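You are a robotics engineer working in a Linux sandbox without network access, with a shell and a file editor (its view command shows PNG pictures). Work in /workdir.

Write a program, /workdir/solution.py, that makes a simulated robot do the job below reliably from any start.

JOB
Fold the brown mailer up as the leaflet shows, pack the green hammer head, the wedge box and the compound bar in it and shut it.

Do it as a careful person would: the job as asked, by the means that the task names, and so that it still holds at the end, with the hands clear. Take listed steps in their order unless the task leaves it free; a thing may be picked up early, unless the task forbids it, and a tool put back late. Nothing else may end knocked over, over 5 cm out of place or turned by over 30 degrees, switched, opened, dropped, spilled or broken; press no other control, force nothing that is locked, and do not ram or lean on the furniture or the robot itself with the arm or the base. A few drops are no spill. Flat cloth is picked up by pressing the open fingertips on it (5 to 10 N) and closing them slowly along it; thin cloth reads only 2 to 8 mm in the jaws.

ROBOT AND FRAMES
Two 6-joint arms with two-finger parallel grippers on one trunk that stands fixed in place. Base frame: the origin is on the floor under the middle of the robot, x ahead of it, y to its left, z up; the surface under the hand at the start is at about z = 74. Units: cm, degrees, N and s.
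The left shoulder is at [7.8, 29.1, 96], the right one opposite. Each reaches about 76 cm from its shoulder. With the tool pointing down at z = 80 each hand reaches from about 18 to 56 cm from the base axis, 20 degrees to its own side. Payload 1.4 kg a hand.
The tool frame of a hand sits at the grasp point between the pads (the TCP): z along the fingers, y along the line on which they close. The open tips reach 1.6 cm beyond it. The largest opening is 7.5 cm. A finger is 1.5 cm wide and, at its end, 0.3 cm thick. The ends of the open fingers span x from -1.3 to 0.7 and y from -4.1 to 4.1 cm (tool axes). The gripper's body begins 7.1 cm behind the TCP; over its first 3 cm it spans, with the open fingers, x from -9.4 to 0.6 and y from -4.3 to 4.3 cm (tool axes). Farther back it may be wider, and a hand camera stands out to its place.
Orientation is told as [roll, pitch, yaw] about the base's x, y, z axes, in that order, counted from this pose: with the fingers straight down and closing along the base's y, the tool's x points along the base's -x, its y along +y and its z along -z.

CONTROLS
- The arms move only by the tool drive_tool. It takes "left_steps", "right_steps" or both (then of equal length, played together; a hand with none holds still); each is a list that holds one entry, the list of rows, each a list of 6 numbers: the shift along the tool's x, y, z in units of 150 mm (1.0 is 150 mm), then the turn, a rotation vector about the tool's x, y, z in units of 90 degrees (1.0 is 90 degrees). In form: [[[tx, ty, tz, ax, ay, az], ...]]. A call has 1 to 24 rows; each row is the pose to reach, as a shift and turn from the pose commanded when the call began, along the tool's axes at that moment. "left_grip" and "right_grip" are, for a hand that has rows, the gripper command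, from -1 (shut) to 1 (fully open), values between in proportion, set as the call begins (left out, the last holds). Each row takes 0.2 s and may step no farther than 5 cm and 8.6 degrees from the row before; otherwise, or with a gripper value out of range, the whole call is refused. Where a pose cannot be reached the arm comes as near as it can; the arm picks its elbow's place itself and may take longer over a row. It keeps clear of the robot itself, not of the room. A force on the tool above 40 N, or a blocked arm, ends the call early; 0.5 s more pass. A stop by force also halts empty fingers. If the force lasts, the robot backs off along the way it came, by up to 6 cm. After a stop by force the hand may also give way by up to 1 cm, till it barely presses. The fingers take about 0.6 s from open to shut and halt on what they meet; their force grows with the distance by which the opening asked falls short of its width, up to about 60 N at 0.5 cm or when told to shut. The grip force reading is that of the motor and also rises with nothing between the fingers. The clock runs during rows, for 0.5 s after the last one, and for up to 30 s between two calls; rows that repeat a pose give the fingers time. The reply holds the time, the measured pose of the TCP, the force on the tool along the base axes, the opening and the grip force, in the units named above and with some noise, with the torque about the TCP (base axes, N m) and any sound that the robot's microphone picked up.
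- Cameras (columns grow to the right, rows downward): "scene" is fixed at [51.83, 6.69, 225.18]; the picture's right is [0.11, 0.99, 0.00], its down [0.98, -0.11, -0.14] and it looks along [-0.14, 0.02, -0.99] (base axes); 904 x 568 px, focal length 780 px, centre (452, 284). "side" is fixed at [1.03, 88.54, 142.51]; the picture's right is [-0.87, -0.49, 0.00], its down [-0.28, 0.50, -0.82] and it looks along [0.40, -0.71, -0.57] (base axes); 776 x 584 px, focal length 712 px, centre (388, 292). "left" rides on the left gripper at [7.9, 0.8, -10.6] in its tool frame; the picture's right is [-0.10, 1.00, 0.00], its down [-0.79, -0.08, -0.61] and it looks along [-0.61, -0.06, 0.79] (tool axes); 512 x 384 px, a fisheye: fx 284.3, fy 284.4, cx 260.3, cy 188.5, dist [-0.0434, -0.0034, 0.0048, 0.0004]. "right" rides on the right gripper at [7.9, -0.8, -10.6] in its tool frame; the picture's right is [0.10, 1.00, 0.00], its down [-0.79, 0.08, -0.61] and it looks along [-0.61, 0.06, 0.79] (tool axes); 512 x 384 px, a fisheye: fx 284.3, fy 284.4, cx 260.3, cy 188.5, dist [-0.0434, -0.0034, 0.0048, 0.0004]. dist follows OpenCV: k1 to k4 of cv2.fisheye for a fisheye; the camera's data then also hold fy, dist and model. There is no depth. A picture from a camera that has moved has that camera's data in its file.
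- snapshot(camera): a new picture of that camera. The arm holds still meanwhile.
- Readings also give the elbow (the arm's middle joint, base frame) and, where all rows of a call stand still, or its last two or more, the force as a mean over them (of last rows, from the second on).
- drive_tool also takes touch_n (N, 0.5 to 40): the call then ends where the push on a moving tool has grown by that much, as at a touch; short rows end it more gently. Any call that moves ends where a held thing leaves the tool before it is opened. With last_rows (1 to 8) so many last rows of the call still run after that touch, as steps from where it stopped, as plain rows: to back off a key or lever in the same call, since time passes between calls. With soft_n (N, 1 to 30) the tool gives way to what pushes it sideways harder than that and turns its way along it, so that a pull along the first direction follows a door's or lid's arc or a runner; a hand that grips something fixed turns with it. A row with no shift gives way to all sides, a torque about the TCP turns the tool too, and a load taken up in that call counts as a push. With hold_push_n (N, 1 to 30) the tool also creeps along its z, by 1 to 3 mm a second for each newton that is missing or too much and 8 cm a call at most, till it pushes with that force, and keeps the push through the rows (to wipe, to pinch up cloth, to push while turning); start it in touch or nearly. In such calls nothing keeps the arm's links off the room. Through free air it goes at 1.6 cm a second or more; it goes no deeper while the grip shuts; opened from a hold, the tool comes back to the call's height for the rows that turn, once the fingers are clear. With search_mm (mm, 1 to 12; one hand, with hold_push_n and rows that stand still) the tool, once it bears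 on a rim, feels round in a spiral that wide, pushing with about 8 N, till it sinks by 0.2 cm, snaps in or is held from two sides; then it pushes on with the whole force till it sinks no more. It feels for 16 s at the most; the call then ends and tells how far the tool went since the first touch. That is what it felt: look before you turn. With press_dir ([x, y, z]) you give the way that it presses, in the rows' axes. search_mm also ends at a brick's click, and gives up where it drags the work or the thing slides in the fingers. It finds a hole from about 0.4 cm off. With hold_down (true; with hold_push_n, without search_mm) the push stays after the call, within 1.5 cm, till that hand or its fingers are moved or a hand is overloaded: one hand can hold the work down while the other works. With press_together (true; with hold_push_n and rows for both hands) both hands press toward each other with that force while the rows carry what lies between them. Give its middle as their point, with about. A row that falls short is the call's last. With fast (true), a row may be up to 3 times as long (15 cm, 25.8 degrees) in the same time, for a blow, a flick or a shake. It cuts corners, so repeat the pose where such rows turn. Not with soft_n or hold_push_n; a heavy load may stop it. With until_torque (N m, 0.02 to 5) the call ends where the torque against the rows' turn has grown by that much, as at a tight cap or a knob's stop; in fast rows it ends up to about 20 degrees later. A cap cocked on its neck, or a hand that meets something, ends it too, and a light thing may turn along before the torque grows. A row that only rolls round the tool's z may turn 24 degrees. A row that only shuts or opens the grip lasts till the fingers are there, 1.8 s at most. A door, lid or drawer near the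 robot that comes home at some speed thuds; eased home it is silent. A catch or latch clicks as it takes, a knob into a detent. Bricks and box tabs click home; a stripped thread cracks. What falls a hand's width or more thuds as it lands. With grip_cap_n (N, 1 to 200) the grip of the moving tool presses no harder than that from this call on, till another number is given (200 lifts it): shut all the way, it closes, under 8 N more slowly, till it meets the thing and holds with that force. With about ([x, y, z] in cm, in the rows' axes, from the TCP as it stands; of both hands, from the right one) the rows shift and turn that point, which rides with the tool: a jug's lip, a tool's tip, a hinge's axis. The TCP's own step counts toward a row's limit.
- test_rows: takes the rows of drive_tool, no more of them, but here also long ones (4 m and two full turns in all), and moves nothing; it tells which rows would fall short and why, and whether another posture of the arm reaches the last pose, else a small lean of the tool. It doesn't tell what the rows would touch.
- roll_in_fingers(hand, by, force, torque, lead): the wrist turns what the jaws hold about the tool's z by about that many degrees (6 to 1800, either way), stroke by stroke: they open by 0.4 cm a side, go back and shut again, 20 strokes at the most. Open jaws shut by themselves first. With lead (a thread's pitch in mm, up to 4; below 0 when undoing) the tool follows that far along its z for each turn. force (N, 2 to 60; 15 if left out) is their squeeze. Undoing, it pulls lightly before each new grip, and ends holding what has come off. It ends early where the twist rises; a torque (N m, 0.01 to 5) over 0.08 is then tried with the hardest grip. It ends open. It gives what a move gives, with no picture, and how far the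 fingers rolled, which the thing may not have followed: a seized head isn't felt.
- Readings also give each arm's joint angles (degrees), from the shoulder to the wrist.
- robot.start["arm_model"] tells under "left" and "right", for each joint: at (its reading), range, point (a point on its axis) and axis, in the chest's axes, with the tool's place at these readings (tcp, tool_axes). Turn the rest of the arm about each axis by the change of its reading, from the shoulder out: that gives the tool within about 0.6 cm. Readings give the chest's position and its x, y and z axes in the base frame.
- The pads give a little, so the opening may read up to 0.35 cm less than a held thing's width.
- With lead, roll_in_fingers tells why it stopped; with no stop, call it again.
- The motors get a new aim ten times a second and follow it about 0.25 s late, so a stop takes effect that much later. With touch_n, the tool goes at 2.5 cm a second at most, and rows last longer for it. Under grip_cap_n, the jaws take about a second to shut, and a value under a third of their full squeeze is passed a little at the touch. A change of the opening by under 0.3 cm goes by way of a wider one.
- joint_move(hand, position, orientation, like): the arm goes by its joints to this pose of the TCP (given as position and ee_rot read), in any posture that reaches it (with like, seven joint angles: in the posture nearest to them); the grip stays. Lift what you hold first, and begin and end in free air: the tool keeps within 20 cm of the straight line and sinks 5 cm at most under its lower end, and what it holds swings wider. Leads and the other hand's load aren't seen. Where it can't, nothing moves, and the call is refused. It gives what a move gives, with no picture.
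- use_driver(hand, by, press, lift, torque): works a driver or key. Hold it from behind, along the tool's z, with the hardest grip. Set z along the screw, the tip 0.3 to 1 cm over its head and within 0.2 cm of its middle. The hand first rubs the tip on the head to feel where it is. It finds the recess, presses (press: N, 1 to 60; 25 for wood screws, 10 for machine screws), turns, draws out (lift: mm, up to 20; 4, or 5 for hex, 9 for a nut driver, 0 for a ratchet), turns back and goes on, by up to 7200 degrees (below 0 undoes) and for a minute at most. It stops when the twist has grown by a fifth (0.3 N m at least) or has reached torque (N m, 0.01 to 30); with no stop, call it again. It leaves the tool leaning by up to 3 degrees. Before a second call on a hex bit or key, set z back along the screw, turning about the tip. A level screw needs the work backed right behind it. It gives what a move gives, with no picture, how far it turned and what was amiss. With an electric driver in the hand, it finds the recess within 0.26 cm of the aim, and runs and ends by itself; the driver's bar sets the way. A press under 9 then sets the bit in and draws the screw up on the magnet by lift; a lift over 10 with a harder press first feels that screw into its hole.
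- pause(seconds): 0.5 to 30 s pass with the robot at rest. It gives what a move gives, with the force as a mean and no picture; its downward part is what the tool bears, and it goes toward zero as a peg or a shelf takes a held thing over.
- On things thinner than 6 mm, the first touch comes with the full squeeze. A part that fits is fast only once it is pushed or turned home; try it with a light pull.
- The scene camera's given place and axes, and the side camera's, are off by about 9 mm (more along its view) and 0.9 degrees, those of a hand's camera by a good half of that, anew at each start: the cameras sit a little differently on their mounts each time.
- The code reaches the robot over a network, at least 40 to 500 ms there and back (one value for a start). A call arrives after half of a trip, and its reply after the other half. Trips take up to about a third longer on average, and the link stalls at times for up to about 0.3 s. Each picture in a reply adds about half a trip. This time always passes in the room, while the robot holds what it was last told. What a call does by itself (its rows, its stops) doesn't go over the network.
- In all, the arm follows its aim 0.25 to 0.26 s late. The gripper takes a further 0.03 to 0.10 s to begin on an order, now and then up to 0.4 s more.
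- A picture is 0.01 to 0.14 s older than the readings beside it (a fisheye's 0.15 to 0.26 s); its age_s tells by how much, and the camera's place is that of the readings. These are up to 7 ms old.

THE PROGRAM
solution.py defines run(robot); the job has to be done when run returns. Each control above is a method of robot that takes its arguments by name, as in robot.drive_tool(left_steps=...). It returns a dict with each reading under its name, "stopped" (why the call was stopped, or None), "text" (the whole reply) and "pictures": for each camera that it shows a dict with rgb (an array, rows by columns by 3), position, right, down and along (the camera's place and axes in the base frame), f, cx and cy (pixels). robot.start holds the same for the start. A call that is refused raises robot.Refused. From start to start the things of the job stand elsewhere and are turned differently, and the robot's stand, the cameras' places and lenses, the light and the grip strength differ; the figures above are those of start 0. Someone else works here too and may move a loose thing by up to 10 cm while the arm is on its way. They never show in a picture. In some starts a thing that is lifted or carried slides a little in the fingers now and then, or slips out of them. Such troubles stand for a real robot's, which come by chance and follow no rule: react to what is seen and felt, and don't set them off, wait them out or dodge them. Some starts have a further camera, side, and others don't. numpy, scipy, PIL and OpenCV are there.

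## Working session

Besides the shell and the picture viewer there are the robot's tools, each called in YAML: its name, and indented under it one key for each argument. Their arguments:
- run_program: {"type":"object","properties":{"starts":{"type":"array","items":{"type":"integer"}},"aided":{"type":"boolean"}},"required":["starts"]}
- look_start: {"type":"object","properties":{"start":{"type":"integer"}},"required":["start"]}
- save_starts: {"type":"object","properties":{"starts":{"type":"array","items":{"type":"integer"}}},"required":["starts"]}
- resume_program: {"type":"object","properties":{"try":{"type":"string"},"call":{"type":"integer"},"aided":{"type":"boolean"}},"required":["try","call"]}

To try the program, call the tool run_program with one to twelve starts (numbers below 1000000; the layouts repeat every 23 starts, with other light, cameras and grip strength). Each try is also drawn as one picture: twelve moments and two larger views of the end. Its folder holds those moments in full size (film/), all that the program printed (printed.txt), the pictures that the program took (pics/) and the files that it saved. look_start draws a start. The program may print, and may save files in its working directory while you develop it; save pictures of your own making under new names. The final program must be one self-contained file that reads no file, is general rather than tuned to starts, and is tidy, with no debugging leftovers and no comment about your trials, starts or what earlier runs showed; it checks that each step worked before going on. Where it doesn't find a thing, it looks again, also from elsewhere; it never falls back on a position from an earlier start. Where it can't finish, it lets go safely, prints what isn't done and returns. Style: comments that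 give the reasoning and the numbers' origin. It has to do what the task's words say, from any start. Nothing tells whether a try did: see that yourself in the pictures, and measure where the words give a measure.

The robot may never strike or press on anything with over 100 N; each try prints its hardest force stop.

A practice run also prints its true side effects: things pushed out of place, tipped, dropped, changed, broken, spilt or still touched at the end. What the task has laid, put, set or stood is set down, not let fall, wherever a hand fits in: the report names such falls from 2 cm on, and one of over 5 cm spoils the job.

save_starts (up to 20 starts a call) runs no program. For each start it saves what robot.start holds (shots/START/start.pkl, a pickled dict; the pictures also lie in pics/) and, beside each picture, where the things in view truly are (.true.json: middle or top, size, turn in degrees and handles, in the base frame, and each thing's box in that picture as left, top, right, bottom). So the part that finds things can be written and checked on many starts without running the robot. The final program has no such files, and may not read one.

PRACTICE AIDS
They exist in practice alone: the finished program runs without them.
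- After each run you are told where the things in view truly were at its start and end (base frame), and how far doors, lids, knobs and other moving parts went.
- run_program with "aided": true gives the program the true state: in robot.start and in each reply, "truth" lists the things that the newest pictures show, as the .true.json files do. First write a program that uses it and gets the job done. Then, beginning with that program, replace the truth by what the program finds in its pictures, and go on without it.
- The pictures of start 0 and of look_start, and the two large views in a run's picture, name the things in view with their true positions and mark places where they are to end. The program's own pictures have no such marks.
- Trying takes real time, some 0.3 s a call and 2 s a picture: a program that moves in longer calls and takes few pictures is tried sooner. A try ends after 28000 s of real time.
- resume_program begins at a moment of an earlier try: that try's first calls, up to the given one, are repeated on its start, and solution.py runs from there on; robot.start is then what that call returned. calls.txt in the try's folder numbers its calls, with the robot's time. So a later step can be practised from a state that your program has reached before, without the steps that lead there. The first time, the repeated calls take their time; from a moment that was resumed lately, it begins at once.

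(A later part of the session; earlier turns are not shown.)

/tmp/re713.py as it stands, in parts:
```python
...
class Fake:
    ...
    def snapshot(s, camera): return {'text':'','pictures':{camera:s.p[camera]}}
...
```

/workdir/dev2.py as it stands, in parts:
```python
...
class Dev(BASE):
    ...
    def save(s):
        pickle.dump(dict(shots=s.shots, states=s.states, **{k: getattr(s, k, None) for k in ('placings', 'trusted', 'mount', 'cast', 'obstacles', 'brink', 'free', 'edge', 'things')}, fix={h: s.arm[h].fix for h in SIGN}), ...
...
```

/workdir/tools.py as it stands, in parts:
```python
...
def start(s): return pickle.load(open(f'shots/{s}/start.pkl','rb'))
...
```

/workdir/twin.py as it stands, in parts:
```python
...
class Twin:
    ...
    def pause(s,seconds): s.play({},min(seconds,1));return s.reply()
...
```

```bash
cd /workdir && sed -n 1,140p new/h_fold.py
```

```text
# ---- Folding ---------------------------------------------------------------------------------------------------------

# A pose beside the box, from which a hand goes round behind the lid.
BESIDE = (22, 0, 14), grip(45)


def locked(side, rim=82, liner=98):
    """The angles of a side that is rolled in. With the tabs home the rim stays a little short of square."""
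    return {side + " wall": 90, side + " rim": rim, side + " liner": liner, side + " front ear": 90,
            side + " back ear": 90}


class Hands(Arranger):
    """Moves in the box's frame, and the hold on the front wall.

    For either hand, u points from the middle of the floor to that hand's side, so one description serves both ends
    of the box. The loose box slides at under 2 N, so one hand holds it while the other folds. `held` is the box's
    pose relative to the holding hand, and `sprung` the angle to which the front wall returns when let go."""

    held = None
    sprung = 75

    def frame(self, h):
        return turn(UP, self.box["yaw"]) * [-SIGN[h], 1, 1]

    def way(self, h, place, axes, force=ZERO, step=2.5, finger=0):
        """A waypoint from the box's frame. With `finger`, place and force are those of a single fingertip that lies
        so many cm from the jaws' middle."""
        B = self.frame(h)
        arm, force = B @ axes[:, 1] * finger, B @ force
        return Way(self.centre + B @ place - arm, B @ axes * [1, -SIGN[h], 1], np.r_[force, np.cross(arm, force)], step)

    def go(self, h, *ways, **options):
        self.move({h: [self.way(h, *w) for w in ways]}, **options)

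    def fly(self, h, *way):
        self.jump(h, self.way(h, *way))

    def lag(self, h):
        """By how much the fingertips fall short of their aim, in the box's frame."""
        return self.frame(h).T @ (self.aim[h].place - self.tip(h)[0])

    def insist(self, h, most, within=0.2, tries=3):
        """Work off the lag by adding the felt load, up to `most` N, to the command."""
        for _ in range(tries):
            if norm(self.lag(h)) < within:
                break
            force = self.load(h)
            force *= min(1, most / norm(force))
            self.move({h: [self.aim[h]._replace(wrench=np.r_[force, self.aim[h].wrench[3:]])]})
        return norm(self.lag(h))

    def trace(self, h, *ways, most=5, extra=ZERO, **options):
        """Follow waypoints one by one, carrying the unforeseen part of the load (up to `most` N) over to the next,
        so that the soft arm stays on the path. Returns that extra force."""
        for way in ways:
            way = self.way(h, *way)
            self.move({h: [way._replace(wrench=way.wrench + np.r_[extra, ZERO])]}, **options)
            self.follow()
            extra = 0.3 * extra + 0.7 * (self.load(h) - way.wrench[:3])
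            extra *= min(1, most / norm(extra))
        return extra

    def hold(self, h, u, v, axes, force=18, height=0.3):
        """Pin the card to the bench with shut fingertips; 18 N resist the 6 N or so that raising a wall takes."""
        p = vec(u, v, height)
        self.go(h, (p + 1.5 * UP, axes), (p + 0.8 * UP, axes), width=0)
        p = p + self.lag(h) * [1, 1, 0]
        self.go(h, (p, axes, ZERO, 0.4), (p, axes, -2 * UP), (p, axes, -force * UP))

    def lift(self, h, by=8):
        p, R = self.aim[h][:2]
        self.move({h: [Way(p, R), Way(p + by * UP, R)]})

    def pinch(self, h, angle, force=0, moment=0, r=2.5):
        """The waypoint for jaws across the front wall, r cm up it, while it stands at `angle`. They press down with
        `force` and bend the wall inward with `moment`. The wrist leans outward to leave room for the other hand."""
        place = np.interp(r, [2.5, 12], [5, 7]), -6.15 - r * cos(angle), 0.14 + r * sin(angle)
        way = self.way(h, place, grip(28, min(90 - angle, 22), 0), -force * UP)
        return way._replace(wrench=way.wrench + np.r_[ZERO, self.frame("right") @ (-moment * U)])

    def take_front(self, h):
        """Pinch the front wall with this hand. One layer of card reads about 0.2 cm."""
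        if self.pincher == h:
            return
        if self.pincher:
            self.let_go()
            self.see()
        angle = self.box["front"]
        self.expect({"front": 86})
        self.jump(h, self.pinch(h, 82, r=12))
        self.move({h: [self.pinch(h, angle, r=8.5)]}, width=7, rest=1, grip_cap_n=200)
        self.move({h: [self.pinch(h, angle)]})
        self.go(h, width=0, rest=1)
        self.move({h: [self.pinch(h, 86, 2, 6)]})
        require(0.08 < self.opening(h) < 0.7, "the fingers missed the front wall")
        self.pincher, self.sprung = h, max(angle, 74)

    def let_go(self, angle=87):
        """Release the front wall, if it is held, and slide the jaws off it upward."""
        if h := self.pincher:
            self.follow()
            self.pincher = self.held = None
            self.expect({"front": self.sprung})
            self.move({h: [self.pinch(h, angle)]})
            self.move({h: [self.pinch(h, angle)] * 2 + [self.pinch(h, 87, r=12)]}, width=4.5)

    def bring(self, h, *pose):
        """Slide the box by its front wall to a station and end with hand h holding it. A box that is turned far from
        that hand is carried by the other, whose wrist reaches it better."""
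        goal = self.station(*pose)
        if not self.lies_at(goal, 1.8, 3):
            skew = wrap(self.box["yaw"] + 90)
            carrier = h if SIGN[h] * skew < 10 else OTHER[h]
            self.take_front(carrier)
            self.box.update(zip(POSE, goal))
            self.held = None
            self.move({carrier: [self.pinch(carrier, 85)]})
            self.insist(carrier, 4, 0.7, 2)
        self.take_front(h)

    def anchor(self, h, *pose):
        """Hold the box down at a station with 13 N and look where it has come to lie."""
        self.bring(h, *pose)
        self.move({h: [self.pinch(h, 87, 13, 6)]})
        self.see()
        p, R = self.tip(h)
        self.held = turn(UP, -self.box["yaw"]) @ (self.centre - p), self.box["yaw"] - heading(R[:, 1])

    def follow(self):
        """Let the belief go along with the holding hand, which gives way when the other one pushes."""
        if self.held:
            (offset, twist), (p, R) = self.held, self.tip(self.pincher)
            yaw = wrap(heading(R[:, 1]) + twist)
            self.box.update(zip(POSE, [*(p + turn(UP, yaw) @ offset)[:2], yaw]))


class Walls(Hands):
```

```bash
cd /workdir && sed -n 328,550p new/h_fold.py
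```

```text
                self.ear(h, end)
        self.park(h)

    def on_side(self, wall, roll=0, width=6.8, share=1):
        """The waypoint for one fingertip on the outside of the liner, with the outer wall at `wall` degrees and rim
        and liner bent by `roll` together. This one contact raises the wall first and then rolls the strip over.

        The tables go by the liner's direction. The first gives the fingertip's distance from the card and from the
        liner's crease; the second the wrist's two leans, and the push with its direction."""

        def along(angle):
            return vec(cos(angle), 0, sin(angle))

        total = wall + roll
        top = min(90, max(roll / 2, 1.5 * roll - 60))
        gap, r = blend(total, {0: (0, 3.7), 20: (0.45, 3.7), 90: (0.45, 3.7), 180: (0.2, 3.6), 215: (0.2, 3.8),
                               240: (0.2, 4.9), 270: (0.2, 5.4)})
        place = vec(10.32, -1,
                    0.14) + 6.7 * along(wall) + 0.68 * along(wall + top) + r * along(total) - gap * along(total + 90)
        side, pitch, force, push = blend(total, {0: (58, 8, 2.5, 90), 25: (58, 16, 2.5, 115), 50: (51, 25, 2.5, 140),
                                                 90: (40, 25, 2.5, 180), 105: (37, 25, 5.5, 200),
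                                                 145: (28, 25, 6, 238), 180: (20, 25, 6, 255), 225: (8, 25, 7.5, 272),
                                                 250: (0, 25, 6, 270), 270: (0, 25, 0, 270)})
        return place, grip(side) @ turn(V, -pitch), share * force * along(push), 1.3, width / 2

    def raise_side(self, h, wall, roll):
        """Stand a side wall up against the ears and begin to roll its strip over."""
        at, holder = self.on_side, OTHER[h]
        if wall < 15:
            # The holding hand tips the box, which lifts this strip's end by 3.8 cm; the fingers slip under it.
            R, anchored = at(0)[1], self.aim[holder]
            self.fly(h, (27, -1, 7), R)
            self.tilt(holder, 4.5)
            self.go(h, ((27, -1, 2.2), R), ((26, -1, 1.1), R, ZERO, 0.5), ((22.5, -1, 1.1), R, ZERO, 1), width=0)
            self.note("under", h)
            self.move({holder: [Way(*anchored[:2]), anchored]})
            self.follow()
            self.go(h, *[at(angle, width=0) for angle in stages(0, 45, 9)])
            wall, roll = 50, 0
        else:
            place, R, *rest = at(wall, roll, share=0)
            place = place + 1.5 * vec(sin(wall + roll), 0, -cos(wall + roll))
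            self.go(h, width=6.8, rest=1, grip_cap_n=200)
            self.fly(h, place - 9 * R[:, 2], R, *rest)
            self.go(h, (place, R, *rest))
        self.go(h, *[at(angle, roll) for angle in stages(min(wall, 85), 90, 10)], width=6.8)
        self.note("up", h)
        self.trace(h, *[at(90, angle) for angle in stages(roll, 55, 14)])
        self.note("half", h)

    def catch_side(self, h, wall):
        """Stand up again a side that was rolled over and has sprung open. Its liner now points inward, so the outer
        finger pushes the wall while the inner one comes over the liner."""

        def at(angle, side, force=2, width=7.5):
            place = vec(10.32, -1, 0.14) + turn(V, -angle) @ (np.interp(side, [20, 40], [4.8, 5.5]), 0, -0.3)
            return place, grip(side) @ turn(V, -25), force * turn(V, -angle) @ UP, 1.3, -width / 2

        place, R, *rest = at(wall - 14, 57, 0)
        self.go(h, width=7.5, rest=1, grip_cap_n=200)
        self.fly(h, place - 9 * R[:, 2], R, *rest)
        self.go(h, (place, R, *rest),
                *[at(angle, np.interp(angle, [60, 90], [57, 42])) for angle in stages(wall - 5, 90, 10)])
        self.note("up", h)
        self.go(h, at(90, 45, 2, 4.8), width=4.8)
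        self.trace(h, at(90, 35, 2, 4.8), at(90, 25, 2, 4.8), most=3)
        self.note("caught", h)
        self.go(h, self.on_side(90, 110, 4.8))

    def behind_lid(self, angle, force=0, out=0, step=2.5):
        return vec(7.5 + out, 6.65 + 11 * cos(angle), 11 * sin(angle)), grip(58), -force * V, step

    def prop(self, h):
        """Push the open lid upright from behind, and the back wall with it."""
        at = self.behind_lid
        self.expect({"back": 89})
        self.fly(h, *BESIDE)
        self.go(h, at(64, out=12), at(62), at(72), at(91, 1, step=0.7), width=0)
        self.note("propped", h)

    def unprop(self, h):
        self.go(h, self.behind_lid(76, step=0.7), self.behind_lid(70, out=12), BESIDE)

    def straighten(self, h, *meanwhile):
        """Square up the front and back walls while hand h keeps its side against their ears.

        Walls that lean out by over 5 degrees tip their ears up, and the rim jams on them. The side's pressure holds
        the ears by friction, so the other hand is free to prop the back wall up and take the front wall again. Hand h
        passes the waypoints `meanwhile` with the prop in place. A locked other side holds the walls by itself."""
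        holder = OTHER[h]
        if self.fast.get(holder + " liner"):
            return
        self.sprung = 82
        self.let_go(89)
        self.note("free", h)
        self.prop(holder)
        for way in meanwhile:
            self.go(h, way)
            self.note("meanwhile", h)
        self.unprop(holder)
        self.note("unpropped", h)
        self.see(h)
        self.take_front(holder)
        self.move({holder: [self.pinch(holder, 89, 10, 10)]})
        self.note("retaken", h)

    def crease_rim(self, h):
        """Press with both fingertips close to the rim. Pushing on the liner's middle bends mostly the second crease,
        but the tabs only reach the floor if the first one is square too."""

        def at(force, lean=10, width=1.4):
            """The outer finger, 1.72 cm inside the first crease."""
            return (8.6, -1, 7.1), grip(lean) @ turn(V, -25), vec(-2.5, 0, -force), 1, -width / 2

        def level(width):
            place, _, *rest = self.on_side(90, 80, width, 0.7)
            return place, at(0, -3)[1], *rest

        for roll, width in ((60, 2.5), (64, 1.4)):
            self.go(h, self.on_side(90, roll, width), width=width)
            self.note("narrow", h)
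        self.go(h, at(7, 18))
        self.note("crease 7", h)
        self.expect({h + " rim": 85})
        self.straighten(h, at(14), at(10))
        self.go(h, at(12))
        self.note("crease 14", h)
        # A quarter over the first crease's yield, by the lever that the finger really has; more would bend the second.
        self.go(h, at(26 / np.clip(1.72 + self.lag(h)[0], 1.45, 2.2)))
        self.note("crease 18", h)
        # The inner finger takes the liner over before the jaws part; an outer one that still bore would drag the wall.
        # So would one that has sunk below the rim: then the side is better let go and caught again.
        require(self.lag(h)[2] < 0.9, "the fingers slid down the liner")
        self.go(h, at(8, 0, 2.8), width=2.8)
        self.note("parted", h)
        self.go(h, level(2.8))
        self.note("back", h)
        self.go(h, level(6), self.on_side(90, 95, 6), width=6)
        self.note("level", h)

    def roll_in(self, h, first):
        """Push the liner down into the box while the outer finger closes in behind the wall. That ends with wall, ears
        and liner pinched together (three layers, 0.85 cm)."""
        at = self.on_side
        self.trace(h, *[at(90, angle, 4.8) for angle in stages(first, 128, 11)], width=4.8)
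        self.note("128", h)
        require(norm(self.lag(h)) < 3, "the side is not where the fingers feel for it")
        self.trace(h, at(90, 143, 4), at(90, 150, 4), width=4)
        self.note("down", h)
        self.expect(locked(h))
        self.go(h, at(90, 160, 2.8), at(90, 170, 1.8), at(90, 180, 1), width=0.8, grip_cap_n=200, rest=3)
        self.note("shut", self.last[h + "_grip_force"], h)

    def pinch_side(self, h):
        """Pinch a side that stands rolled in, coming from above."""
        place, *rest = self.on_side(90, 180, 1)
        self.expect(locked(h))
        self.fly(h, place + 9 * UP, *rest)
        self.go(h, width=4, grip_cap_n=200, rest=1)
        self.go(h, (place, *rest))
        self.go(h, width=0.8, rest=3)

    def latch(self, h):
        """Drag the pinched liner down until both tabs click, and let go.

        From a squeeze of about 15 N on, friction holds the liner where it is. The jaws only come down to a lighter
        one by parting and closing again."""
        place, R = self.aim[h][:2]
        start = Way(place + 0.5 * UP, R)
        for squeeze in (7, 7, 11):
            if self.clicks < 2 and 0.6 < self.opening(h) < 1.4:
                self.move({h: [start]}, width=1.3, grip_cap_n=200, rest=1)
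                self.go(h, width=0, grip_cap_n=squeeze, rest=1)
                for force in (10, 15, 20):
                    if self.clicks < 2:
                        self.move({h: [start._replace(wrench=np.r_[-force * UP, ZERO])]})
                        self.note("pressed", force, self.last[h + "_grip_force"], h)
                self.move({h: [Way(place, R)]})
        self.move({h: [Way(place, R), Way(place, R), Way(place + 9 * UP, R)]}, width=6, grip_cap_n=200)

    def loose_sides(self):
        return [h for h in ("right", "left") if not self.fast.get(h + " liner")]

    def roll(self, h):
        return self.box[h + " rim"] + self.box[h + " liner"]

    def stands(self, h):
        """Whether a side stays rolled in by itself; unless its tabs have caught, the wall springs back to 50."""
        return self.box[h + " wall"] > 80 and self.roll(h) > 160

    def lock_side(self):
        """Lock one side, going on from the state that it is in. A side that has sprung open goes last, as it is
        easier once the other one holds the walls."""
        h = min(self.loose_sides(), key=lambda side: self.roll(side) > 30 and not self.stands(side))
        self.anchor(OTHER[h], 38, -SIGN[h] / 2, -90)
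        wall, roll, stood = self.box[h + " wall"], self.roll(h), self.stands(h)
        self.clicks = 0
        if stood:
            self.pinch_side(h)
        elif roll < 50:
            self.expect(locked(h, 42, 10))
            self.raise_side(h, wall, roll)
            self.straighten(h)
            self.crease_rim(h)
            self.roll_in(h, 95)
        else:
            self.expect(locked(h, 45, 70))
            self.catch_side(h, max(wall, 20))
            self.straighten(h)
            self.roll_in(h, 110)
        self.latch(h)
        self.park(h)
        if self.clicks < 2:
            # Tabs that stick just short of their slots can hold a side up for a while. Without both clicks, it only
            # counts as locked once it has stayed up through a second latching.
            self.see()
            if not (stood and self.stands(h)):
                return
        self.sprung = 86
        self.fast.update(locked(h))


class Lid(Walls):
```

```bash
cd /workdir && sed -n 725,880p new/h_fold.py; cat new/z_run.py; cat runs/118_start809/printed.txt
```

```text
class Folder(Lid):
    """The job from beginning to end. `goal` is the step in hand."""

    goal = "find the mailer and the three things"

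    def pack(self, name):
        """Carry a thing to the box, lift it over the side wall (7 cm high), set it down in its place and look at it."""
        self.set_aside(name)
        grasp, R = self.pick(name, [25]), grip(0, 25)
        h = grasp.hand
        u = -SIGN[h] * THINGS[name].slot
        spot = self.centre + self.frame(h) @ (21, -1.5, 0)
        beside = Grasp(h, spot, wrap(self.box["yaw"] + 90 - bearing(h, spot)), 25, 0)
        self.move({h: [clasp(Grasp(h, *(a + (b - a) * t for a, b in zip(grasp[1:], beside[1:]))), 3.3)
                       for t in np.linspace(0, 1, 7)]})
        self.go(h, ((17, -1.5, 9), R), ((u, -1.5, 9), R), ((u, 0, 7.5), R), ((u, 0.2, 2.5), R))
        self.note("over", h)
        self.put(h, name, self.way(h, (u, 0.2, 0.6), R))
        self.go(h, ((u, -4, 12), R), ((u, -4.5, 16), grip(0, 12)))
        span = np.arange(-13, 13, 0.25)
        score, x, y, yaw = search_thing(self.shoot(h), THINGS[name], self.box["x"] + span, self.box["y"] + span,
                                        self.free)
        self.note("inside", name, score, x, y, yaw)
        self.go(h, ((22, -4.5, 16), R))
        require(score > 0.3, f"the {name} is not seen in the mailer")
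        self.things[name] = vec(x, y, TABLE), yaw

    def packed(self, name):
        """Whether a thing was last seen between the walls."""
        return (abs((self.things[name][0] - self.centre) @ self.frame("right")) < (9.5, 6, 1)).all()

    def retreat(self):
        """Set down what is carried, take the pressure off, open the jaws and draw both hands clear."""
        self.expect({"front": self.sprung} if self.pincher else {})
        self.pincher = self.held = None
        for h in SIGN:
            if self.jaws[h] == 0 and self.opening(h) > 1.5:
                p, R = self.tip(h)
                with suppress(Trouble):
                    self.move({h: [Way(vec(*p[:2], TABLE + 0.7), R, step=1)]})
            p, R = self.tip(h)
            for away in (6 * UP - 8 * R[:, 2], -5 * R[:, 2], 4 * UP)[:3 * (p[2] < 93)]:
                with suppress(Trouble):
                    self.move({h: [Way(p, R)]})
                    self.move({h: [Way(p, R), Way(p, R), Way(p + away, R)]}, width=7 * (self.opening(h) > 0.08),
                              grip_cap_n=200)
                    break
        self.park(*SIGN)

    def achieve(self, goal, done, action, *arguments):
        """Do an action until a look shows that it is `done`, five times at most."""
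        self.goal = goal
        for tries in range(5):
            if done(tries):
                return
            try:
                action(*arguments)
            except Trouble as trouble:
                print(f"Trouble with the step '{goal}': {trouble}.")
                self.retreat()
                for name in THINGS.keys() & arguments:
                    self.seek(name)
            if "front" in self.fast:
                self.find_blank()
            else:
                self.see()
        require(done(5), "five tries did not do it")

    def bend(self, least, panels, action, *arguments):
        """Work creases until they rest above `least` degrees; each further try settles for a degree less."""
        self.achieve("fold the " + " and the ".join(panels),
                     lambda tries: min(self.box[name] for name in panels) > least - tries, action, *arguments)

    def prepare(self):
        """Calibrate, clear the work place and lay the blank there with its front wall toward the robot."""
        self.calibrate(LEANS)
        self.survey()
        for name in THINGS:
            self.achieve(f"clear the {name} away", lambda tries: self.aside(*self.things[name]), self.set_aside, name)
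        self.achieve("slide the mailer to where both hands reach it", lambda tries: self.lies_at(self.front_station()),
                     self.lay_out, tuple(self.front_station()))
        # A second round of views ties the calibration to the place where the folding is done.
        self.calibrate(LEANS[1::2])

    def erect(self):
        """The leaflet's first steps. The limits lie some 10 to 20 degrees under where a good fold comes to rest."""
        self.bend(30, ["front"], self.raise_front)
        self.bend(62, ["front"], self.crease_front)
        self.bend(18, ["back"], self.raise_back)
        self.bend(65, ["back"], self.crease_back)
        for h in SIGN:
            self.bend(62, [h + " back ear", h + " front ear"], self.fold_ears, h)
        self.achieve("lock the first side", lambda tries: len(self.loose_sides()) < 2, self.lock_side)
        self.achieve("lock the second side", lambda tries: not self.loose_sides(), self.lock_side)
        self.let_go()
        self.see()

    def close(self):
        """The leaflet's last steps: wings, flap and lid. A wing under 87 degrees would land on the rim."""
        if self.box["lid"] < 22:
            for h in SIGN:
                self.bend(88.5, [h + " wing"], self.fold_wing, h)
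            self.bend(29, ["flap"], self.bend_flap, "right")
            self.goal = "shut the lid"
            # The left hand only gets behind the box near its station.
            if not self.lies_at(self.station(38, 0, -90), 2.5, 5):
                self.bring("left", 38, 0, -90)
        if self.pincher:
            self.let_go()
            self.see()
        self.shut()

    def is_shut(self):
        """Whether the lid lies level to 4 degrees with the hands off it; only a flap that is tucked in holds it so."""
        return self.box["back"] + self.box["lid"] > 176 and self.box["flap"] > 75

    def job(self):
        self.prepare()
        self.erect()
        for name in THINGS:
            self.achieve(f"pack the {name}", lambda tries: self.packed(name), self.pack, name)
        self.achieve("shut the lid", lambda tries: self.is_shut(), self.close)


def run(robot):
    folder = Folder(robot)
    try:
        folder.job()
    except Exception as trouble:
        # Whatever went wrong, the hands are to end empty and clear.
        print(f"Not done: the step '{folder.goal}' and all that follows it ({trouble}).")
        with suppress(Trouble):
            folder.retreat()
    else:
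        print("The mailer is folded, packed and shut.")
Trouble with the step 'clear the compound bar away': stopped in row 8 (right hand): the held thing left the tool; the commanded pose is now the measured one.
Trouble with the step 'lock the first side': stopped in row 5 (right hand): the force on the tool passed its limit at 46 N (the readings are from after the stop); the commanded pose is now the measured one.
Trouble with the step 'lock the second side': the side is not where the fingers feel for it.
Trouble with the step 'pack the compound bar': stopped in row 8 (right hand): the held thing left the tool; the commanded pose is now the measured one.
The mailer is folded, packed and shut.
```

```bash
cd /workdir && ls runs/118_start800/pics/*.png | xargs -n1 basename | tr '\n' ' ' | cut -c1-2500; echo; awk '{printf "%s:%s:%s ", $1,$2,substr($4,1,1)}' runs/118_start800/calls.txt | cut -c2200-5200; echo; sed -n 1,200p new/c_arm.py
```

```text
000_left.png 000_right.png 000_scene.png 000_side.png 003_scene.png 004_side.png 005_left.png 006_right.png 008_left.png 011_left.png 013_left.png 015_left.png 018_left.png 020_left.png 022_left.png 025_left.png 027_left.png 029_left.png 032_left.png 035_right.png 038_right.png 040_right.png 042_right.png 045_right.png 047_right.png 049_right.png 052_right.png 054_right.png 056_right.png 059_right.png 061_scene.png 062_side.png 066_right.png 078_scene.png 079_side.png 080_left.png 081_right.png 084_right.png 096_scene.png 097_side.png 098_left.png 099_right.png 109_scene.png 110_side.png 111_left.png 112_right.png 113_scene.png 114_side.png 115_left.png 116_right.png 117_scene.png 118_side.png 119_left.png 120_right.png 122_left.png 124_left.png 127_left.png 129_left.png 132_left.png 135_right.png 137_right.png 140_right.png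 142_right.png 144_right.png 146_scene.png 147_side.png 164_scene.png 165_side.png 166_left.png 167_right.png 186_scene.png 187_side.png 188_left.png 189_right.png 204_scene.png 205_side.png 206_left.png 207_right.png 214_scene.png 215_side.png 216_right.png 225_scene.png 226_side.png 227_left.png 237_scene.png 238_side.png 239_left.png 262_scene.png 263_side.png 264_left.png 265_right.png 275_scene.png 276_side.png 277_left.png 278_right.png 285_scene.png 286_side.png 287_left.png 319_scene.png 320_side.png 321_left.png 325_scene.png 326_side.png 327_left.png 328_right.png 335_scene.png 336_side.png 337_right.png 368_scene.png 369_side.png 370_right.png 373_scene.png 374_side.png 375_right.png 393_scene.png 394_side.png 395_left.png 414_scene.png 415_side.png 416_left.png 441_scene.png 442_side.png 443_left.png 444_right.png 452_scene.png 453_side.png 454_left.png 472_scene.png 473_side.png 474_right.png 493_scene.png 494_side.png 495_right.png 518_scene.png 519_side.png 520_left.png 524_scene.png 525_side.png 526_left.png 527_right.png 536_scene.png 537_side.png 538_right.png 553_scene.png 554_side.png 555_right.png 559_scene.png 560_side.png 561_left.png 562_right.png 565_left.png 575_left.png 578_scene.png 579_side.png 580_left.png 581_right.png 584_right.png 592_scene.png 593_side.png 594_left.png 595_right.png 596_scene.png 597_side.png 598_left.png 599_right.png 602_right.png 612_right.png 615_scene.png 616_side.png 617_left.png 618_right.png 621_right.png 631_right.png 634_scene.png 635_side.png 636_left.png 637_right.png 644_scene.png 645_side.png 646_left.png 657_scene.png 658_side.png 659_left.png 670_scene.png 671_side.png 6

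 201:254.8:d 202:256.9:d 203:258.9:d 204:263.3:d 205:266.8:d 206:269.0:d 207:270.8:j 208:271.1:s 209:271.6:s 210:272.0:s 211:273.9:j 212:275.7:d 213:277.8:d 214:283.1:d 215:284.1:d 216:285.3:d 217:286.5:d 218:287.6:d 219:288.6:d 220:289.6:d 221:290.9:d 222:292.1:d 223:293.1:d 224:294.1:d 225:295.2:d 226:296.2:d 227:300.9:d 228:302.4:j 229:304.9:d 230:306.3:j 231:306.6:s 232:307.1:s 233:307.6:s 234:308.1:s 235:310.2:j 236:311.7:d 237:313.1:d 238:314.6:d 239:315.8:d 240:317.2:d 241:318.2:d 242:320.6:d 243:322.2:j 244:322.6:s 245:323.1:s 246:323.5:s 247:324.0:s 248:326.2:j 249:327.6:d 250:329.0:d 251:330.4:d 252:331.9:d 253:333.1:d 254:333.4:s 255:333.9:s 256:334.3:s 257:336.3:j 258:339.2:d 259:340.4:d 260:341.5:d 261:342.9:d 262:344.2:d 263:345.4:d 264:346.4:d 265:347.5:d 266:348.6:d 267:349.6:d 268:350.6:d 269:351.7:d 270:354.5:d 271:355.9:j 272:358.8:d 273:360.0:d 274:361.0:d 275:362.0:d 276:363.1:d 277:364.1:d 278:365.1:d 279:366.3:d 280:367.3:d 281:368.3:d 282:369.3:d 283:370.3:d 284:373.1:d 285:374.6:j 286:374.9:s 287:375.4:s 288:375.8:s 289:378.1:d 290:380.5:d 291:382.1:j 292:382.5:s 293:382.9:s 294:383.4:s 295:383.9:s 296:386.1:j 297:387.5:d 298:388.9:d 299:390.4:d 300:391.8:d 301:393.1:d 302:393.4:s 303:393.9:s 304:394.4:s 305:396.3:j 306:399.1:d 307:400.4:d 308:401.5:d 309:402.7:d 310:404.0:d 311:405.2:d 312:406.2:d 313:407.2:d 314:408.4:d 315:409.4:d 316:410.4:d 317:411.4:d 318:414.3:d 319:415.7:j 320:418.6:d 321:419.8:d 322:420.8:d 323:421.8:d 324:422.9:d 325:423.9:d 326:425.1:d 327:426.2:d 328:427.2:d 329:428.3:d 330:429.4:d 331:430.4:d 332:433.2:d 333:434.7:j 334:435.0:s 335:435.5:s 336:435.9:s 337:438.1:d 338:439.5:d 339:439.8:s 340:440.3:s 341:440.7:s 342:442.6:j 343:444.3:d 344:446.9:d 345:448.6:d 346:451.4:d 347:453.6:d 348:454.6:d 349:455.7:d 350:456.7:d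 351:457.7:d 352:459.2:d 353:461.7:d 354:463.2:j 355:467.5:d 356:471.3:d 357:472.6:j 358:473.0:s 359:473.4:s 360:473.9:s 361:477.2:j 362:478.6:d 363:480.1:d 364:481.4:d 365:482.5:d 366:483.8:d 367:485.2:d 368:486.7:d 369:488.0:d 370:489.2:d 371:491.4:d 372:493.0:j 373:497.2:d 374:498.4:d 375:499.4:d 376:503.3:d 377:504.5:j 378:504.9:s 379:505.3:s 380:505.8:s 381:508.2:j 382:509.6:d 383:511.0:d 384:512.4:d 385:513.4:d 386:514.6:d 387:515.7:d 388:516.7:d 389:518.0:d 390:519.0:d 391:520.8:d 392:522.4:d 393:523.4:d 394:524.4:d 395:525.5:d 396:527.5:d 397:529.5:d 398:530.5:d 399:533.3:d 400:534.3:d 401:537.0:d 402:538.6:j 403:540.3:j 404:540.6:s 405:541.0:s 406:541.5:s 407:542.1:s 408:545.0:j 409:546.4:d 410:547.8:d 411:549.5:d 412:550.9:d 413:551.9:d 414:553.3:d 415:553.6:s 416:554.1:s 417:554.6:s 418:556.5:j 419:558.1:d 420:560.8:d 421:562.4:d 422:565.2:d 423:567.5:d 424:568.5:d 425:569.5:d 426:570.6:d 427:571.6:d 428:573.1:d 429:575.5:d 430:577.0:j 431:581.3:d 432:585.2:d 433:586.5:j 434:586.9:s 435:587.3:s 436:587.8:s 437:591.0:j 438:592.5:d 439:593.9:d 440:595.3:d 441:596.3:d 442:597.5:d 443:599.0:d 444:600.5:d 445:601.7:d 446:603.0:d 447:605.2:d 448:606.8:j 449:611.0:d 450:612.3:d 



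# ---- Moving the soft arms --------------------------------------------------------------------------------------------

# The fingertips' middle in the tool's frame, about 1.5 cm beyond the TCP. All moves are planned for this point.
TIP = {"left": np.array([-0.1, 0, 1.45]), "right": np.array([-0.1, 0, 1.58])}

# The joints act as springs (N m per degree), which makes about 2.5 N/cm at the fingertips. The force reading is
# mostly friction, so forces are set by commanding beyond the contact and are felt from how far the joints trail.
STIFFNESS = np.array([72, 72, 72, 13, 12, 10]) * RAD

# Bending of the gears that the motors do not read, in degrees per N m.
SAG = np.array([0, 0.04, 0.04, 0.3, 0.3, 0])


def posture(hand, tip, R, width):
    return arm_balls(hand, joints_for(hand, tip - R @ TIP[hand], R), width)


def leeway(hand, tip, R):
    """One figure for the room that a pose leaves: cm to the robot's body, with 4 degrees to a joint limit as 1 cm."""
    spare = margin(hand, tip - R @ TIP[hand], R) / 4
    return spare if spare < 0 else min(spare, trunk_gap(posture(hand, tip, R, 4)))


def sag(hand, q):
    """How far each joint bends under the links beyond it (masses in kg, estimated from their size)."""
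    p, R, P, A = chain(hand, q)
    masses = [(1.4, (P[1] + P[2]) / 2), (1.0, (P[2] + P[3]) / 2),
              (0.45, 0.2 * P[3] + 0.8 * P[4] + 5 * SIGN[hand] * A[4]),
              (0.4, P[5]), (0.7, p + R @ [-4.2, 0, -9.5])]
    torque = np.zeros(6)
    for k, (m, c) in enumerate(masses, 2):
        r = c - P[:k]
        torque[:k] += 0.0981 * m * (r[:, 0] * A[:k, 1] - r[:, 1] * A[:k, 0])
    return SAG * torque


class Trouble(Exception):
    """A step did not go as planned; the caller backs off, looks and tries again."""


def require(condition, otherwise):
    if not condition:
        raise Trouble(otherwise)


class Arm:
    """Translates between the pose that the motors read and the true one. `fix` holds what the calibration finds: six
    joint offsets, the shift of the arm's foot and its tilt about x and y."""

    def __init__(self, hand):
        self.hand = hand
        self.fix = np.zeros(11)
        self.foot = FOOT[hand]

    def real(self, p, R):
        """The true pose for a reading."""
        q = joints_for(self.hand, p, R)
        p, R, _, _ = chain(self.hand, q + self.fix[:6] + sag(self.hand, q))
        B = spin([*self.fix[9:], 0])
        return self.foot + self.fix[6:9] + B @ (p - self.foot), B @ R

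    def read(self, p, R, push=None):
        """The command that brings the tool to a true pose and lets it bear on the work with `push` (N, N cm)."""
        B = spin([*self.fix[9:], 0]).T
        q = joints_for(self.hand, self.foot + B @ (p - self.foot - self.fix[6:9]), B @ R)
        if q is None:
            raise Trouble(f"the {self.hand} hand does not reach {p.round(1)}")
        q = q - self.fix[:6] - sag(self.hand, q)
        if push is not None:
            p, R, P, A = chain(self.hand, q)
            q = q + (np.cross(A, p + R @ TIP[self.hand] - P) @ push[:3] + A @ push[3:]) / 100 / STIFFNESS
        # A few degrees beyond a joint's range are given up; the first three joints then keep the tip in its place.
        inside = np.clip(q, Q_LOW + 1, Q_HIGH - 1)
        require(abs(q - inside).max() < 15, f"the {self.hand} arm's joints do not go to {q.round(0)}")
        if (q != inside).any():
            p, R = chain(self.hand, q)[:2]
            q, tip = inside, p + R @ TIP[self.hand]
            for _ in range(3):
                p, R, P, A = chain(self.hand, q)
                q[:3] += np.linalg.solve(np.cross(A, tip - P)[:3].T, tip - p - R @ TIP[self.hand]) / RAD
        return chain(self.hand, q)[:2]


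# A waypoint: the fingertips' true place, the tool's axes, the force and moment that they are to exert there, and the
# longest row (cm per 0.2 s) on the way to it.
Way = namedtuple("Way", "place axes wrench step", defaults=(np.zeros(6), 2.5))


class Rig:
    """Moves the arms. `order` is the pose last commanded, `aim` the waypoint that it stands for and `jaws` the
    opening last asked for."""

    jaws = dict.fromkeys(SIGN, 7.5)

    def __init__(self, robot):
        self.robot = robot
        self.last = robot.start
        self.arm = {h: Arm(h) for h in SIGN}
        self.order, self.aim, self.clicks = {}, {}, 0
        self.forget(SIGN)

    def forget(self, hands):
        """Start afresh from the measured poses, as the robot does after a stop."""
        for h in hands:
            self.order[h], self.aim[h] = self.reading(h), Way(*self.tip(h))

    def reading(self, h):
        return np.array(self.last[h + "_position"]), from_rpy(self.last[h + "_ee_rot"])

    def opening(self, h):
        return self.last[h + "_gripper_width"]

    def tip(self, h):
        p, R = self.arm[h].real(*self.reading(h))
        return p + R @ TIP[h], R

    def load(self, h):
        """The force with which the fingertips push, from how far the joints trail their command."""
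        q = joints_for(h, *self.reading(h))
        p, R, P, A = chain(h, q)
        J = np.cross(A, p + R @ TIP[h] - P) / 100
        torque = (joints_for(h, *self.order[h]) - q) * STIFFNESS - A @ self.aim[h].wrench[3:] / 100
        return np.linalg.lstsq(J / STIFFNESS[:, None] ** 0.5, torque / STIFFNESS ** 0.5, rcond=None)[0]

    def balls(self, h):
        return posture(h, *self.tip(h), self.opening(h))

    def call(self, control, **arguments):
        try:
            self.last = control(**arguments)
        except self.robot.Refused as refusal:
            raise Trouble(str(refusal)) from None
        self.clicks += self.last["text"].count("click")
        if self.last["stopped"]:
            self.forget(SIGN)
            raise Trouble(self.last["stopped"])

    def jump(self, h, way):
        """Go to a waypoint through free air."""
        p, R = self.arm[h].read(way.place - way.axes @ TIP[h], way.axes)
        self.call(self.robot.joint_move, hand=h, position=p.tolist(), orientation=to_rpy(R).tolist())
        self.order[h] = p, R
        self.aim[h] = Way(way.place, way.axes)

    def between(self, h, a, b, t):
        place, R = midway(a, b, t)
        return self.arm[h].read(place - R @ TIP[h], R, a.wrench + t * (b.wrench - a.wrench))

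    def move(self, paths, width=None, rest=0, **options):
        """Play {hand: waypoints} together. `width` is the opening in cm, and `rest` adds rows that stand still."""
        paths = {h: [self.aim[h], *path] for h, path in paths.items()}
        poses = {h: [] for h in paths}
        for k in range(1, max(map(len, paths.values()))):
            legs = {h: (path[min(k - 1, len(path) - 1)], path[min(k, len(path) - 1)]) for h, path in paths.items()}
            # Forces build up by 6 N a row at most, and rows stay under the limits of 5 cm and 8.6 degrees.
            n = max(1, *(int(norm(b.place - a.place) / b.step + 0.95) for a, b in legs.values()),
                    *(int(norm((b.wrench - a.wrench)[:3]) / 6 + 0.95) for a, b in legs.values()))
            while True:
                rows = {h: [self.between(h, a, b, i / n) for i in range(1, n + 1)] for h, (a, b) in legs.items()}
                size = max(max(norm(q - p) / 4.8, norm(rotvec(R.T @ S)) / 8.4) for h in rows
                           for (p, R), (q, S) in zip([[self.order[h], *poses[h]][-1], *rows[h]], rows[h]))
                if size <= 1:
                    break
                n = int(n * size) + 1
            for h in rows:
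                poses[h] += rows[h]
        for h in poses:
            poses[h] += [poses[h][-1] if poses[h] else self.order[h]] * rest
        aims = {**self.aim, **{h: path[-1] for h, path in paths.items()}}
        self.jaws = {**self.jaws, **{h: width for h in poses if width is not None}}
        self.drive(poses, {**options, **{h + "_grip": width / 3.75 - 1 for h in poses if width is not None}})
        self.aim = aims

    def drive(self, poses, options, patience=2):
        """Send commanded poses as rows, 24 to a call."""
        while count := max(map(len, poses.values())):
            steps = {h + "_steps": [[np.r_[S.T @ (p - q) / 15, rotvec(S.T @ R) / 90].tolist()
                                     for p, R in poses[h][:24]]]
                     for h, (q, S) in self.order.items() if h in poses}
            both = {h: poses.get(h, [self.order[h]] * count) for h in SIGN}
            try:
                self.call(self.robot.drive_tool, **steps, **options)
            except Trouble as trouble:
                # Two stops need not mean harm: joint friction can lift the force reading to the limit, and card that
                # springs out of parted jaws counts as a lost thing. Ease back into the row; a third stop is final.
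                jolt = re.search(r"row (\d+) \((\w+) hand\): the (force on the tool|held thing left)", str(trouble))
                if not (jolt and patience) or "held" in jolt[3] and self.jaws[jolt[2]] == 0:
                    raise
                row, patience = int(jolt[1]) - 1, patience - 1
                options.pop("grip_cap_n", None)
                poses = {h: [midway(self.order[h], rows[row], t / 5) for t in range(1, 5)] + rows[row:]
                         for h, rows in both.items()}
            else:
                self.order.update({h: rows[:24][-1] for h, rows in poses.items()})
                poses = {h: rows[24:] for h, rows in poses.items()}
                if stuck := re.search(r"(\w+) hand out of reach.*can't take that pose", self.last["text"]):
                    self.forget([stuck[1]])
                    raise Trouble("the arm cannot go on from its posture")
```

```bash
cd /workdir && cat > solution.py <<'E'
def run(robot):
    print(robot.start["text"][:1500])
    r = robot.pause(seconds=1)
    print({k: v for k, v in r.items() if "force" in k or "position" in k})
    for c in ("scene", "side", "left", "right"):
        robot.snapshot(camera=c)
E
```

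```text
(no output)
```

resume_program:
  try: "118_start800"
  call: 396
  aided: true

```text
start 800: the program ran to its end; ended at 531 s after 5 calls; force stops 2, the hardest at 45 N; side effects: post box front is still touched; post box right roll is still touched; post box right inner is still touched; picture: runs/119_start800/film.png
truly, at the start (base frame, cm): brown mailer middle [37.3, -3.6, 74.1], turned -98.0 degrees; green hammer head middle [37.7, 41.1, 75.1], turned 177.0 degrees; brown mailer inside top [37.7, -3.7, 74.3], turned -98.0 degrees; wedge box middle [49.4, -35.2, 74.9], turned -61.0 degrees; compound bar middle [31.2, -35.1, 74.9], turned -4.0 degrees; brown mailer left front ear middle [29.7, 10.3, 74.1], turned to -0.0 degrees (shut 90.0, open 0.0); brown mailer left outer wall middle [39.1, 10.0, 74.1], turned to 0.0 degrees (shut 90.0, open 0.0); brown mailer left wall top middle [39.6, 13.6, 74.1], turned to 0.0 degrees (shut 90.0, open 0.0); brown mailer left inner wall middle [40.1, 17.2, 74.1], turned to 0.0 degrees (shut 90.0, open 0.0); brown mailer front wall middle [27.9, -2.3, 74.1], turned to 0.0 degrees (shut 90.0, open 0.0); brown mailer left back ear middle [48.3, 7.8, 74.1], turned to 0.0 degrees (shut 90.0, open 0.0); brown mailer right front ear middle [26.3, -15.0, 74.1], turned to -0.0 degrees (shut 90.0, open 0.0); brown mailer right outer wall middle [35.4, -17.2, 74.1], turned to 0.0 degrees (shut 90.0, open 0.0); brown mailer right wall top middle [34.9, -20.8, 74.1], turned to 0.0 degrees (shut 90.0, open 0.0); brown mailer right inner wall middle [34.4, -24.4, 74.1], turned to 0.0 degrees (shut 90.0, open 0.0); brown mailer back wall middle [46.7, -4.9, 74.1], turned to -0.0 degrees (shut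 90.0, open 0.0)
truly, at the end (base frame, cm): brown mailer middle [37.5, 1.0, 74.2], turned -86.0 degrees; green hammer head middle [37.7, 41.1, 75.1], turned 177.0 degrees; brown mailer inside top [37.9, 1.1, 74.3], turned -86.0 degrees; wedge box middle [39.5, -46.6, 74.9], turned -27.0 degrees; compound bar middle [51.7, -46.5, 74.9], turned -20.0 degrees; brown mailer right inner wall middle [38.0, -7.0, 81.0], turned to 9.6 degrees (shut 90.0, open 0.0); brown mailer right wall top middle [38.3, -10.6, 80.7], turned to 90.9 degrees (shut 90.0, open 0.0); brown mailer left front ear middle [33.2, 11.2, 77.5], turned to 80.6 degrees (shut 90.0, open 0.0); brown mailer right front ear middle [34.7, -9.2, 77.4], turned to 88.2 degrees (shut 90.0, open 0.0); brown mailer front wall middle [31.2, 0.6, 77.5], turned to 88.3 degrees (shut 90.0, open 0.0); brown mailer right outer wall middle [38.3, -10.1, 77.4], turned to 75.2 degrees (shut 90.0, open 0.0); brown mailer right back ear middle [41.9, -8.6, 77.7], turned to 90.9 degrees (shut 90.0, open 0.0); brown mailer left outer wall middle [36.5, 14.7, 74.2], turned to 0.0 degrees (shut 90.0, open 0.0); brown mailer right lid wing middle [45.8, -10.1, 86.8], turned to 0.2 degrees (shut 90.0, open 0.0); brown mailer left back ear middle [40.6, 11.9, 77.6], turned to 76.2 degrees (shut 90.0, open 0.0); brown mailer left wall top middle [36.3, 18.4, 74.2], turned to 0.6 degrees (shut 90.0, open 0.0)
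truly, parts that move: brown mailer left front ear turns from 90 (shut) to 0 (open) degrees: -0 at the start, -5.1 to 150.8 on the way, 80.6 at the end; brown mailer left outer wall turns from 90 (shut) to 0 (open) degrees: 0 at the start, -0.1 to 3.5 on the way, 0 at the end; brown mailer left wall top turns from 90 (shut) to 0 (open) degrees: 0 at the start, -0.1 to 0.9 on the way, 0.6 at the end; brown mailer left inner wall turns from 90 (shut) to 0 (open) degrees: 0 at the start, 0 to 0.4 on the way, 0.2 at the end; brown mailer front wall turns from 90 (shut) to 0 (open) degrees: 0 at the start, 0 to 139.8 on the way, 88.3 at the end; brown mailer left back ear turns from 90 (shut) to 0 (open) degrees: 0 at the start, -10.7 to 143.2 on the way, 76.2 at the end; brown mailer right front ear turns from 90 (shut) to 0 (open) degrees: -0 at the start, -5.1 to 152.2 on the way, 88.2 at the end; brown mailer right outer wall turns from 90 (shut) to 0 (open) degrees: 0 at the start, 0 to 90.4 on the way, 75.2 at the end
clock: 527.5
left_position: [30.56, 6.26, 78.31]
left_ee_rot: [0.1, -29.0, -85.8]
left_ft_force: [1.9, -0.8, -0.1]
left_moment: [-0.08, 0.0, 0.02]
left_gripper_width: 0.24
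left_grip_force: 60.5
left_joint angles: [38.9, 21.2, 0.0, 130.3, 7.6, 69.4, -43.1]
left_elbow: [14.98, 22.35, 120.54]
right_position: [36.22, -8.5, 82.79]
right_ee_rot: [3.7, -26.2, -1.6]
right_ft_force: [0.6, 0.7, 2.3]
right_moment: [-0.06, 0.04, -0.04]
right_gripper_width: 3.98
right_grip_force: 0.1
right_joint angles: [37.4, 18.4, 0.0, 120.8, 17.7, 103.1, 35.5]
right_elbow: [14.14, -23.71, 121.2]
left joints allow a turn about the tool's z of: [70.0, -170.0]
right joints allow a turn about the tool's z of: [80.0, -70.0]
chest position: [-0.01, 0.01, 96.01]
chest axes: [[1.0, 0.0, 0.0], [0.0, 1.0, 0.0], [0.0, 0.0, 1.0]]
stops so far: 2, the hardest at 45 N
stopped in row 5 (right hand): the force on the tool passed its limit at 45 N (the readings are from after the stop); the commanded pose is now the measured one
{'left_position': [30.56, 6.27, 78.3], 'left_ft_force': [1.2, 0.6, 0.4], 'left_mean force': [0.6, 0.03, 0.37], 'left_grip_force': 59.7, 'right_position': [36.23, -8.48, 82.78], 'right_ft_force': [0.8, 0.0, 3.0], 'right_mean force': [0.12, 0.18, 2.6], 'right_grip_force': 0.1, 'chest position': [-0.01, 0.01, 96.01]}
```

```bash
cd /workdir && cp final4.py solution.py && ls -d runs/119* && ls runs/119*/pics | tail -12
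```

```text
runs/119_start800
445_scene.json
445_scene.png
446_side.json
446_side.png
447_left.json
447_left.png
448_right.json
448_right.png
```

```bash
cd /workdir && python3 - <<'E'
from PIL import Image
r='runs/119_start800/pics/'
ims=[Image.open(r+n).convert('RGB') for n in ('445_scene.png','446_side.png','447_left.png','448_right.png')]
print([i.size for i in ims])
out=Image.new('RGB',(1800,1200))
for k,i in enumerate(ims):
    s=min(900/i.width,600/i.height)
    out.paste(i.resize((int(i.width*s),int(i.height*s)),Image.LANCZOS),((k%2)*900,(k//2)*600))
out.save('v/a.png')
E
cmp solution.py final4.py && echo same
```

```text
[(904, 568), (776, 584), (512, 384), (512, 384)]
same
```

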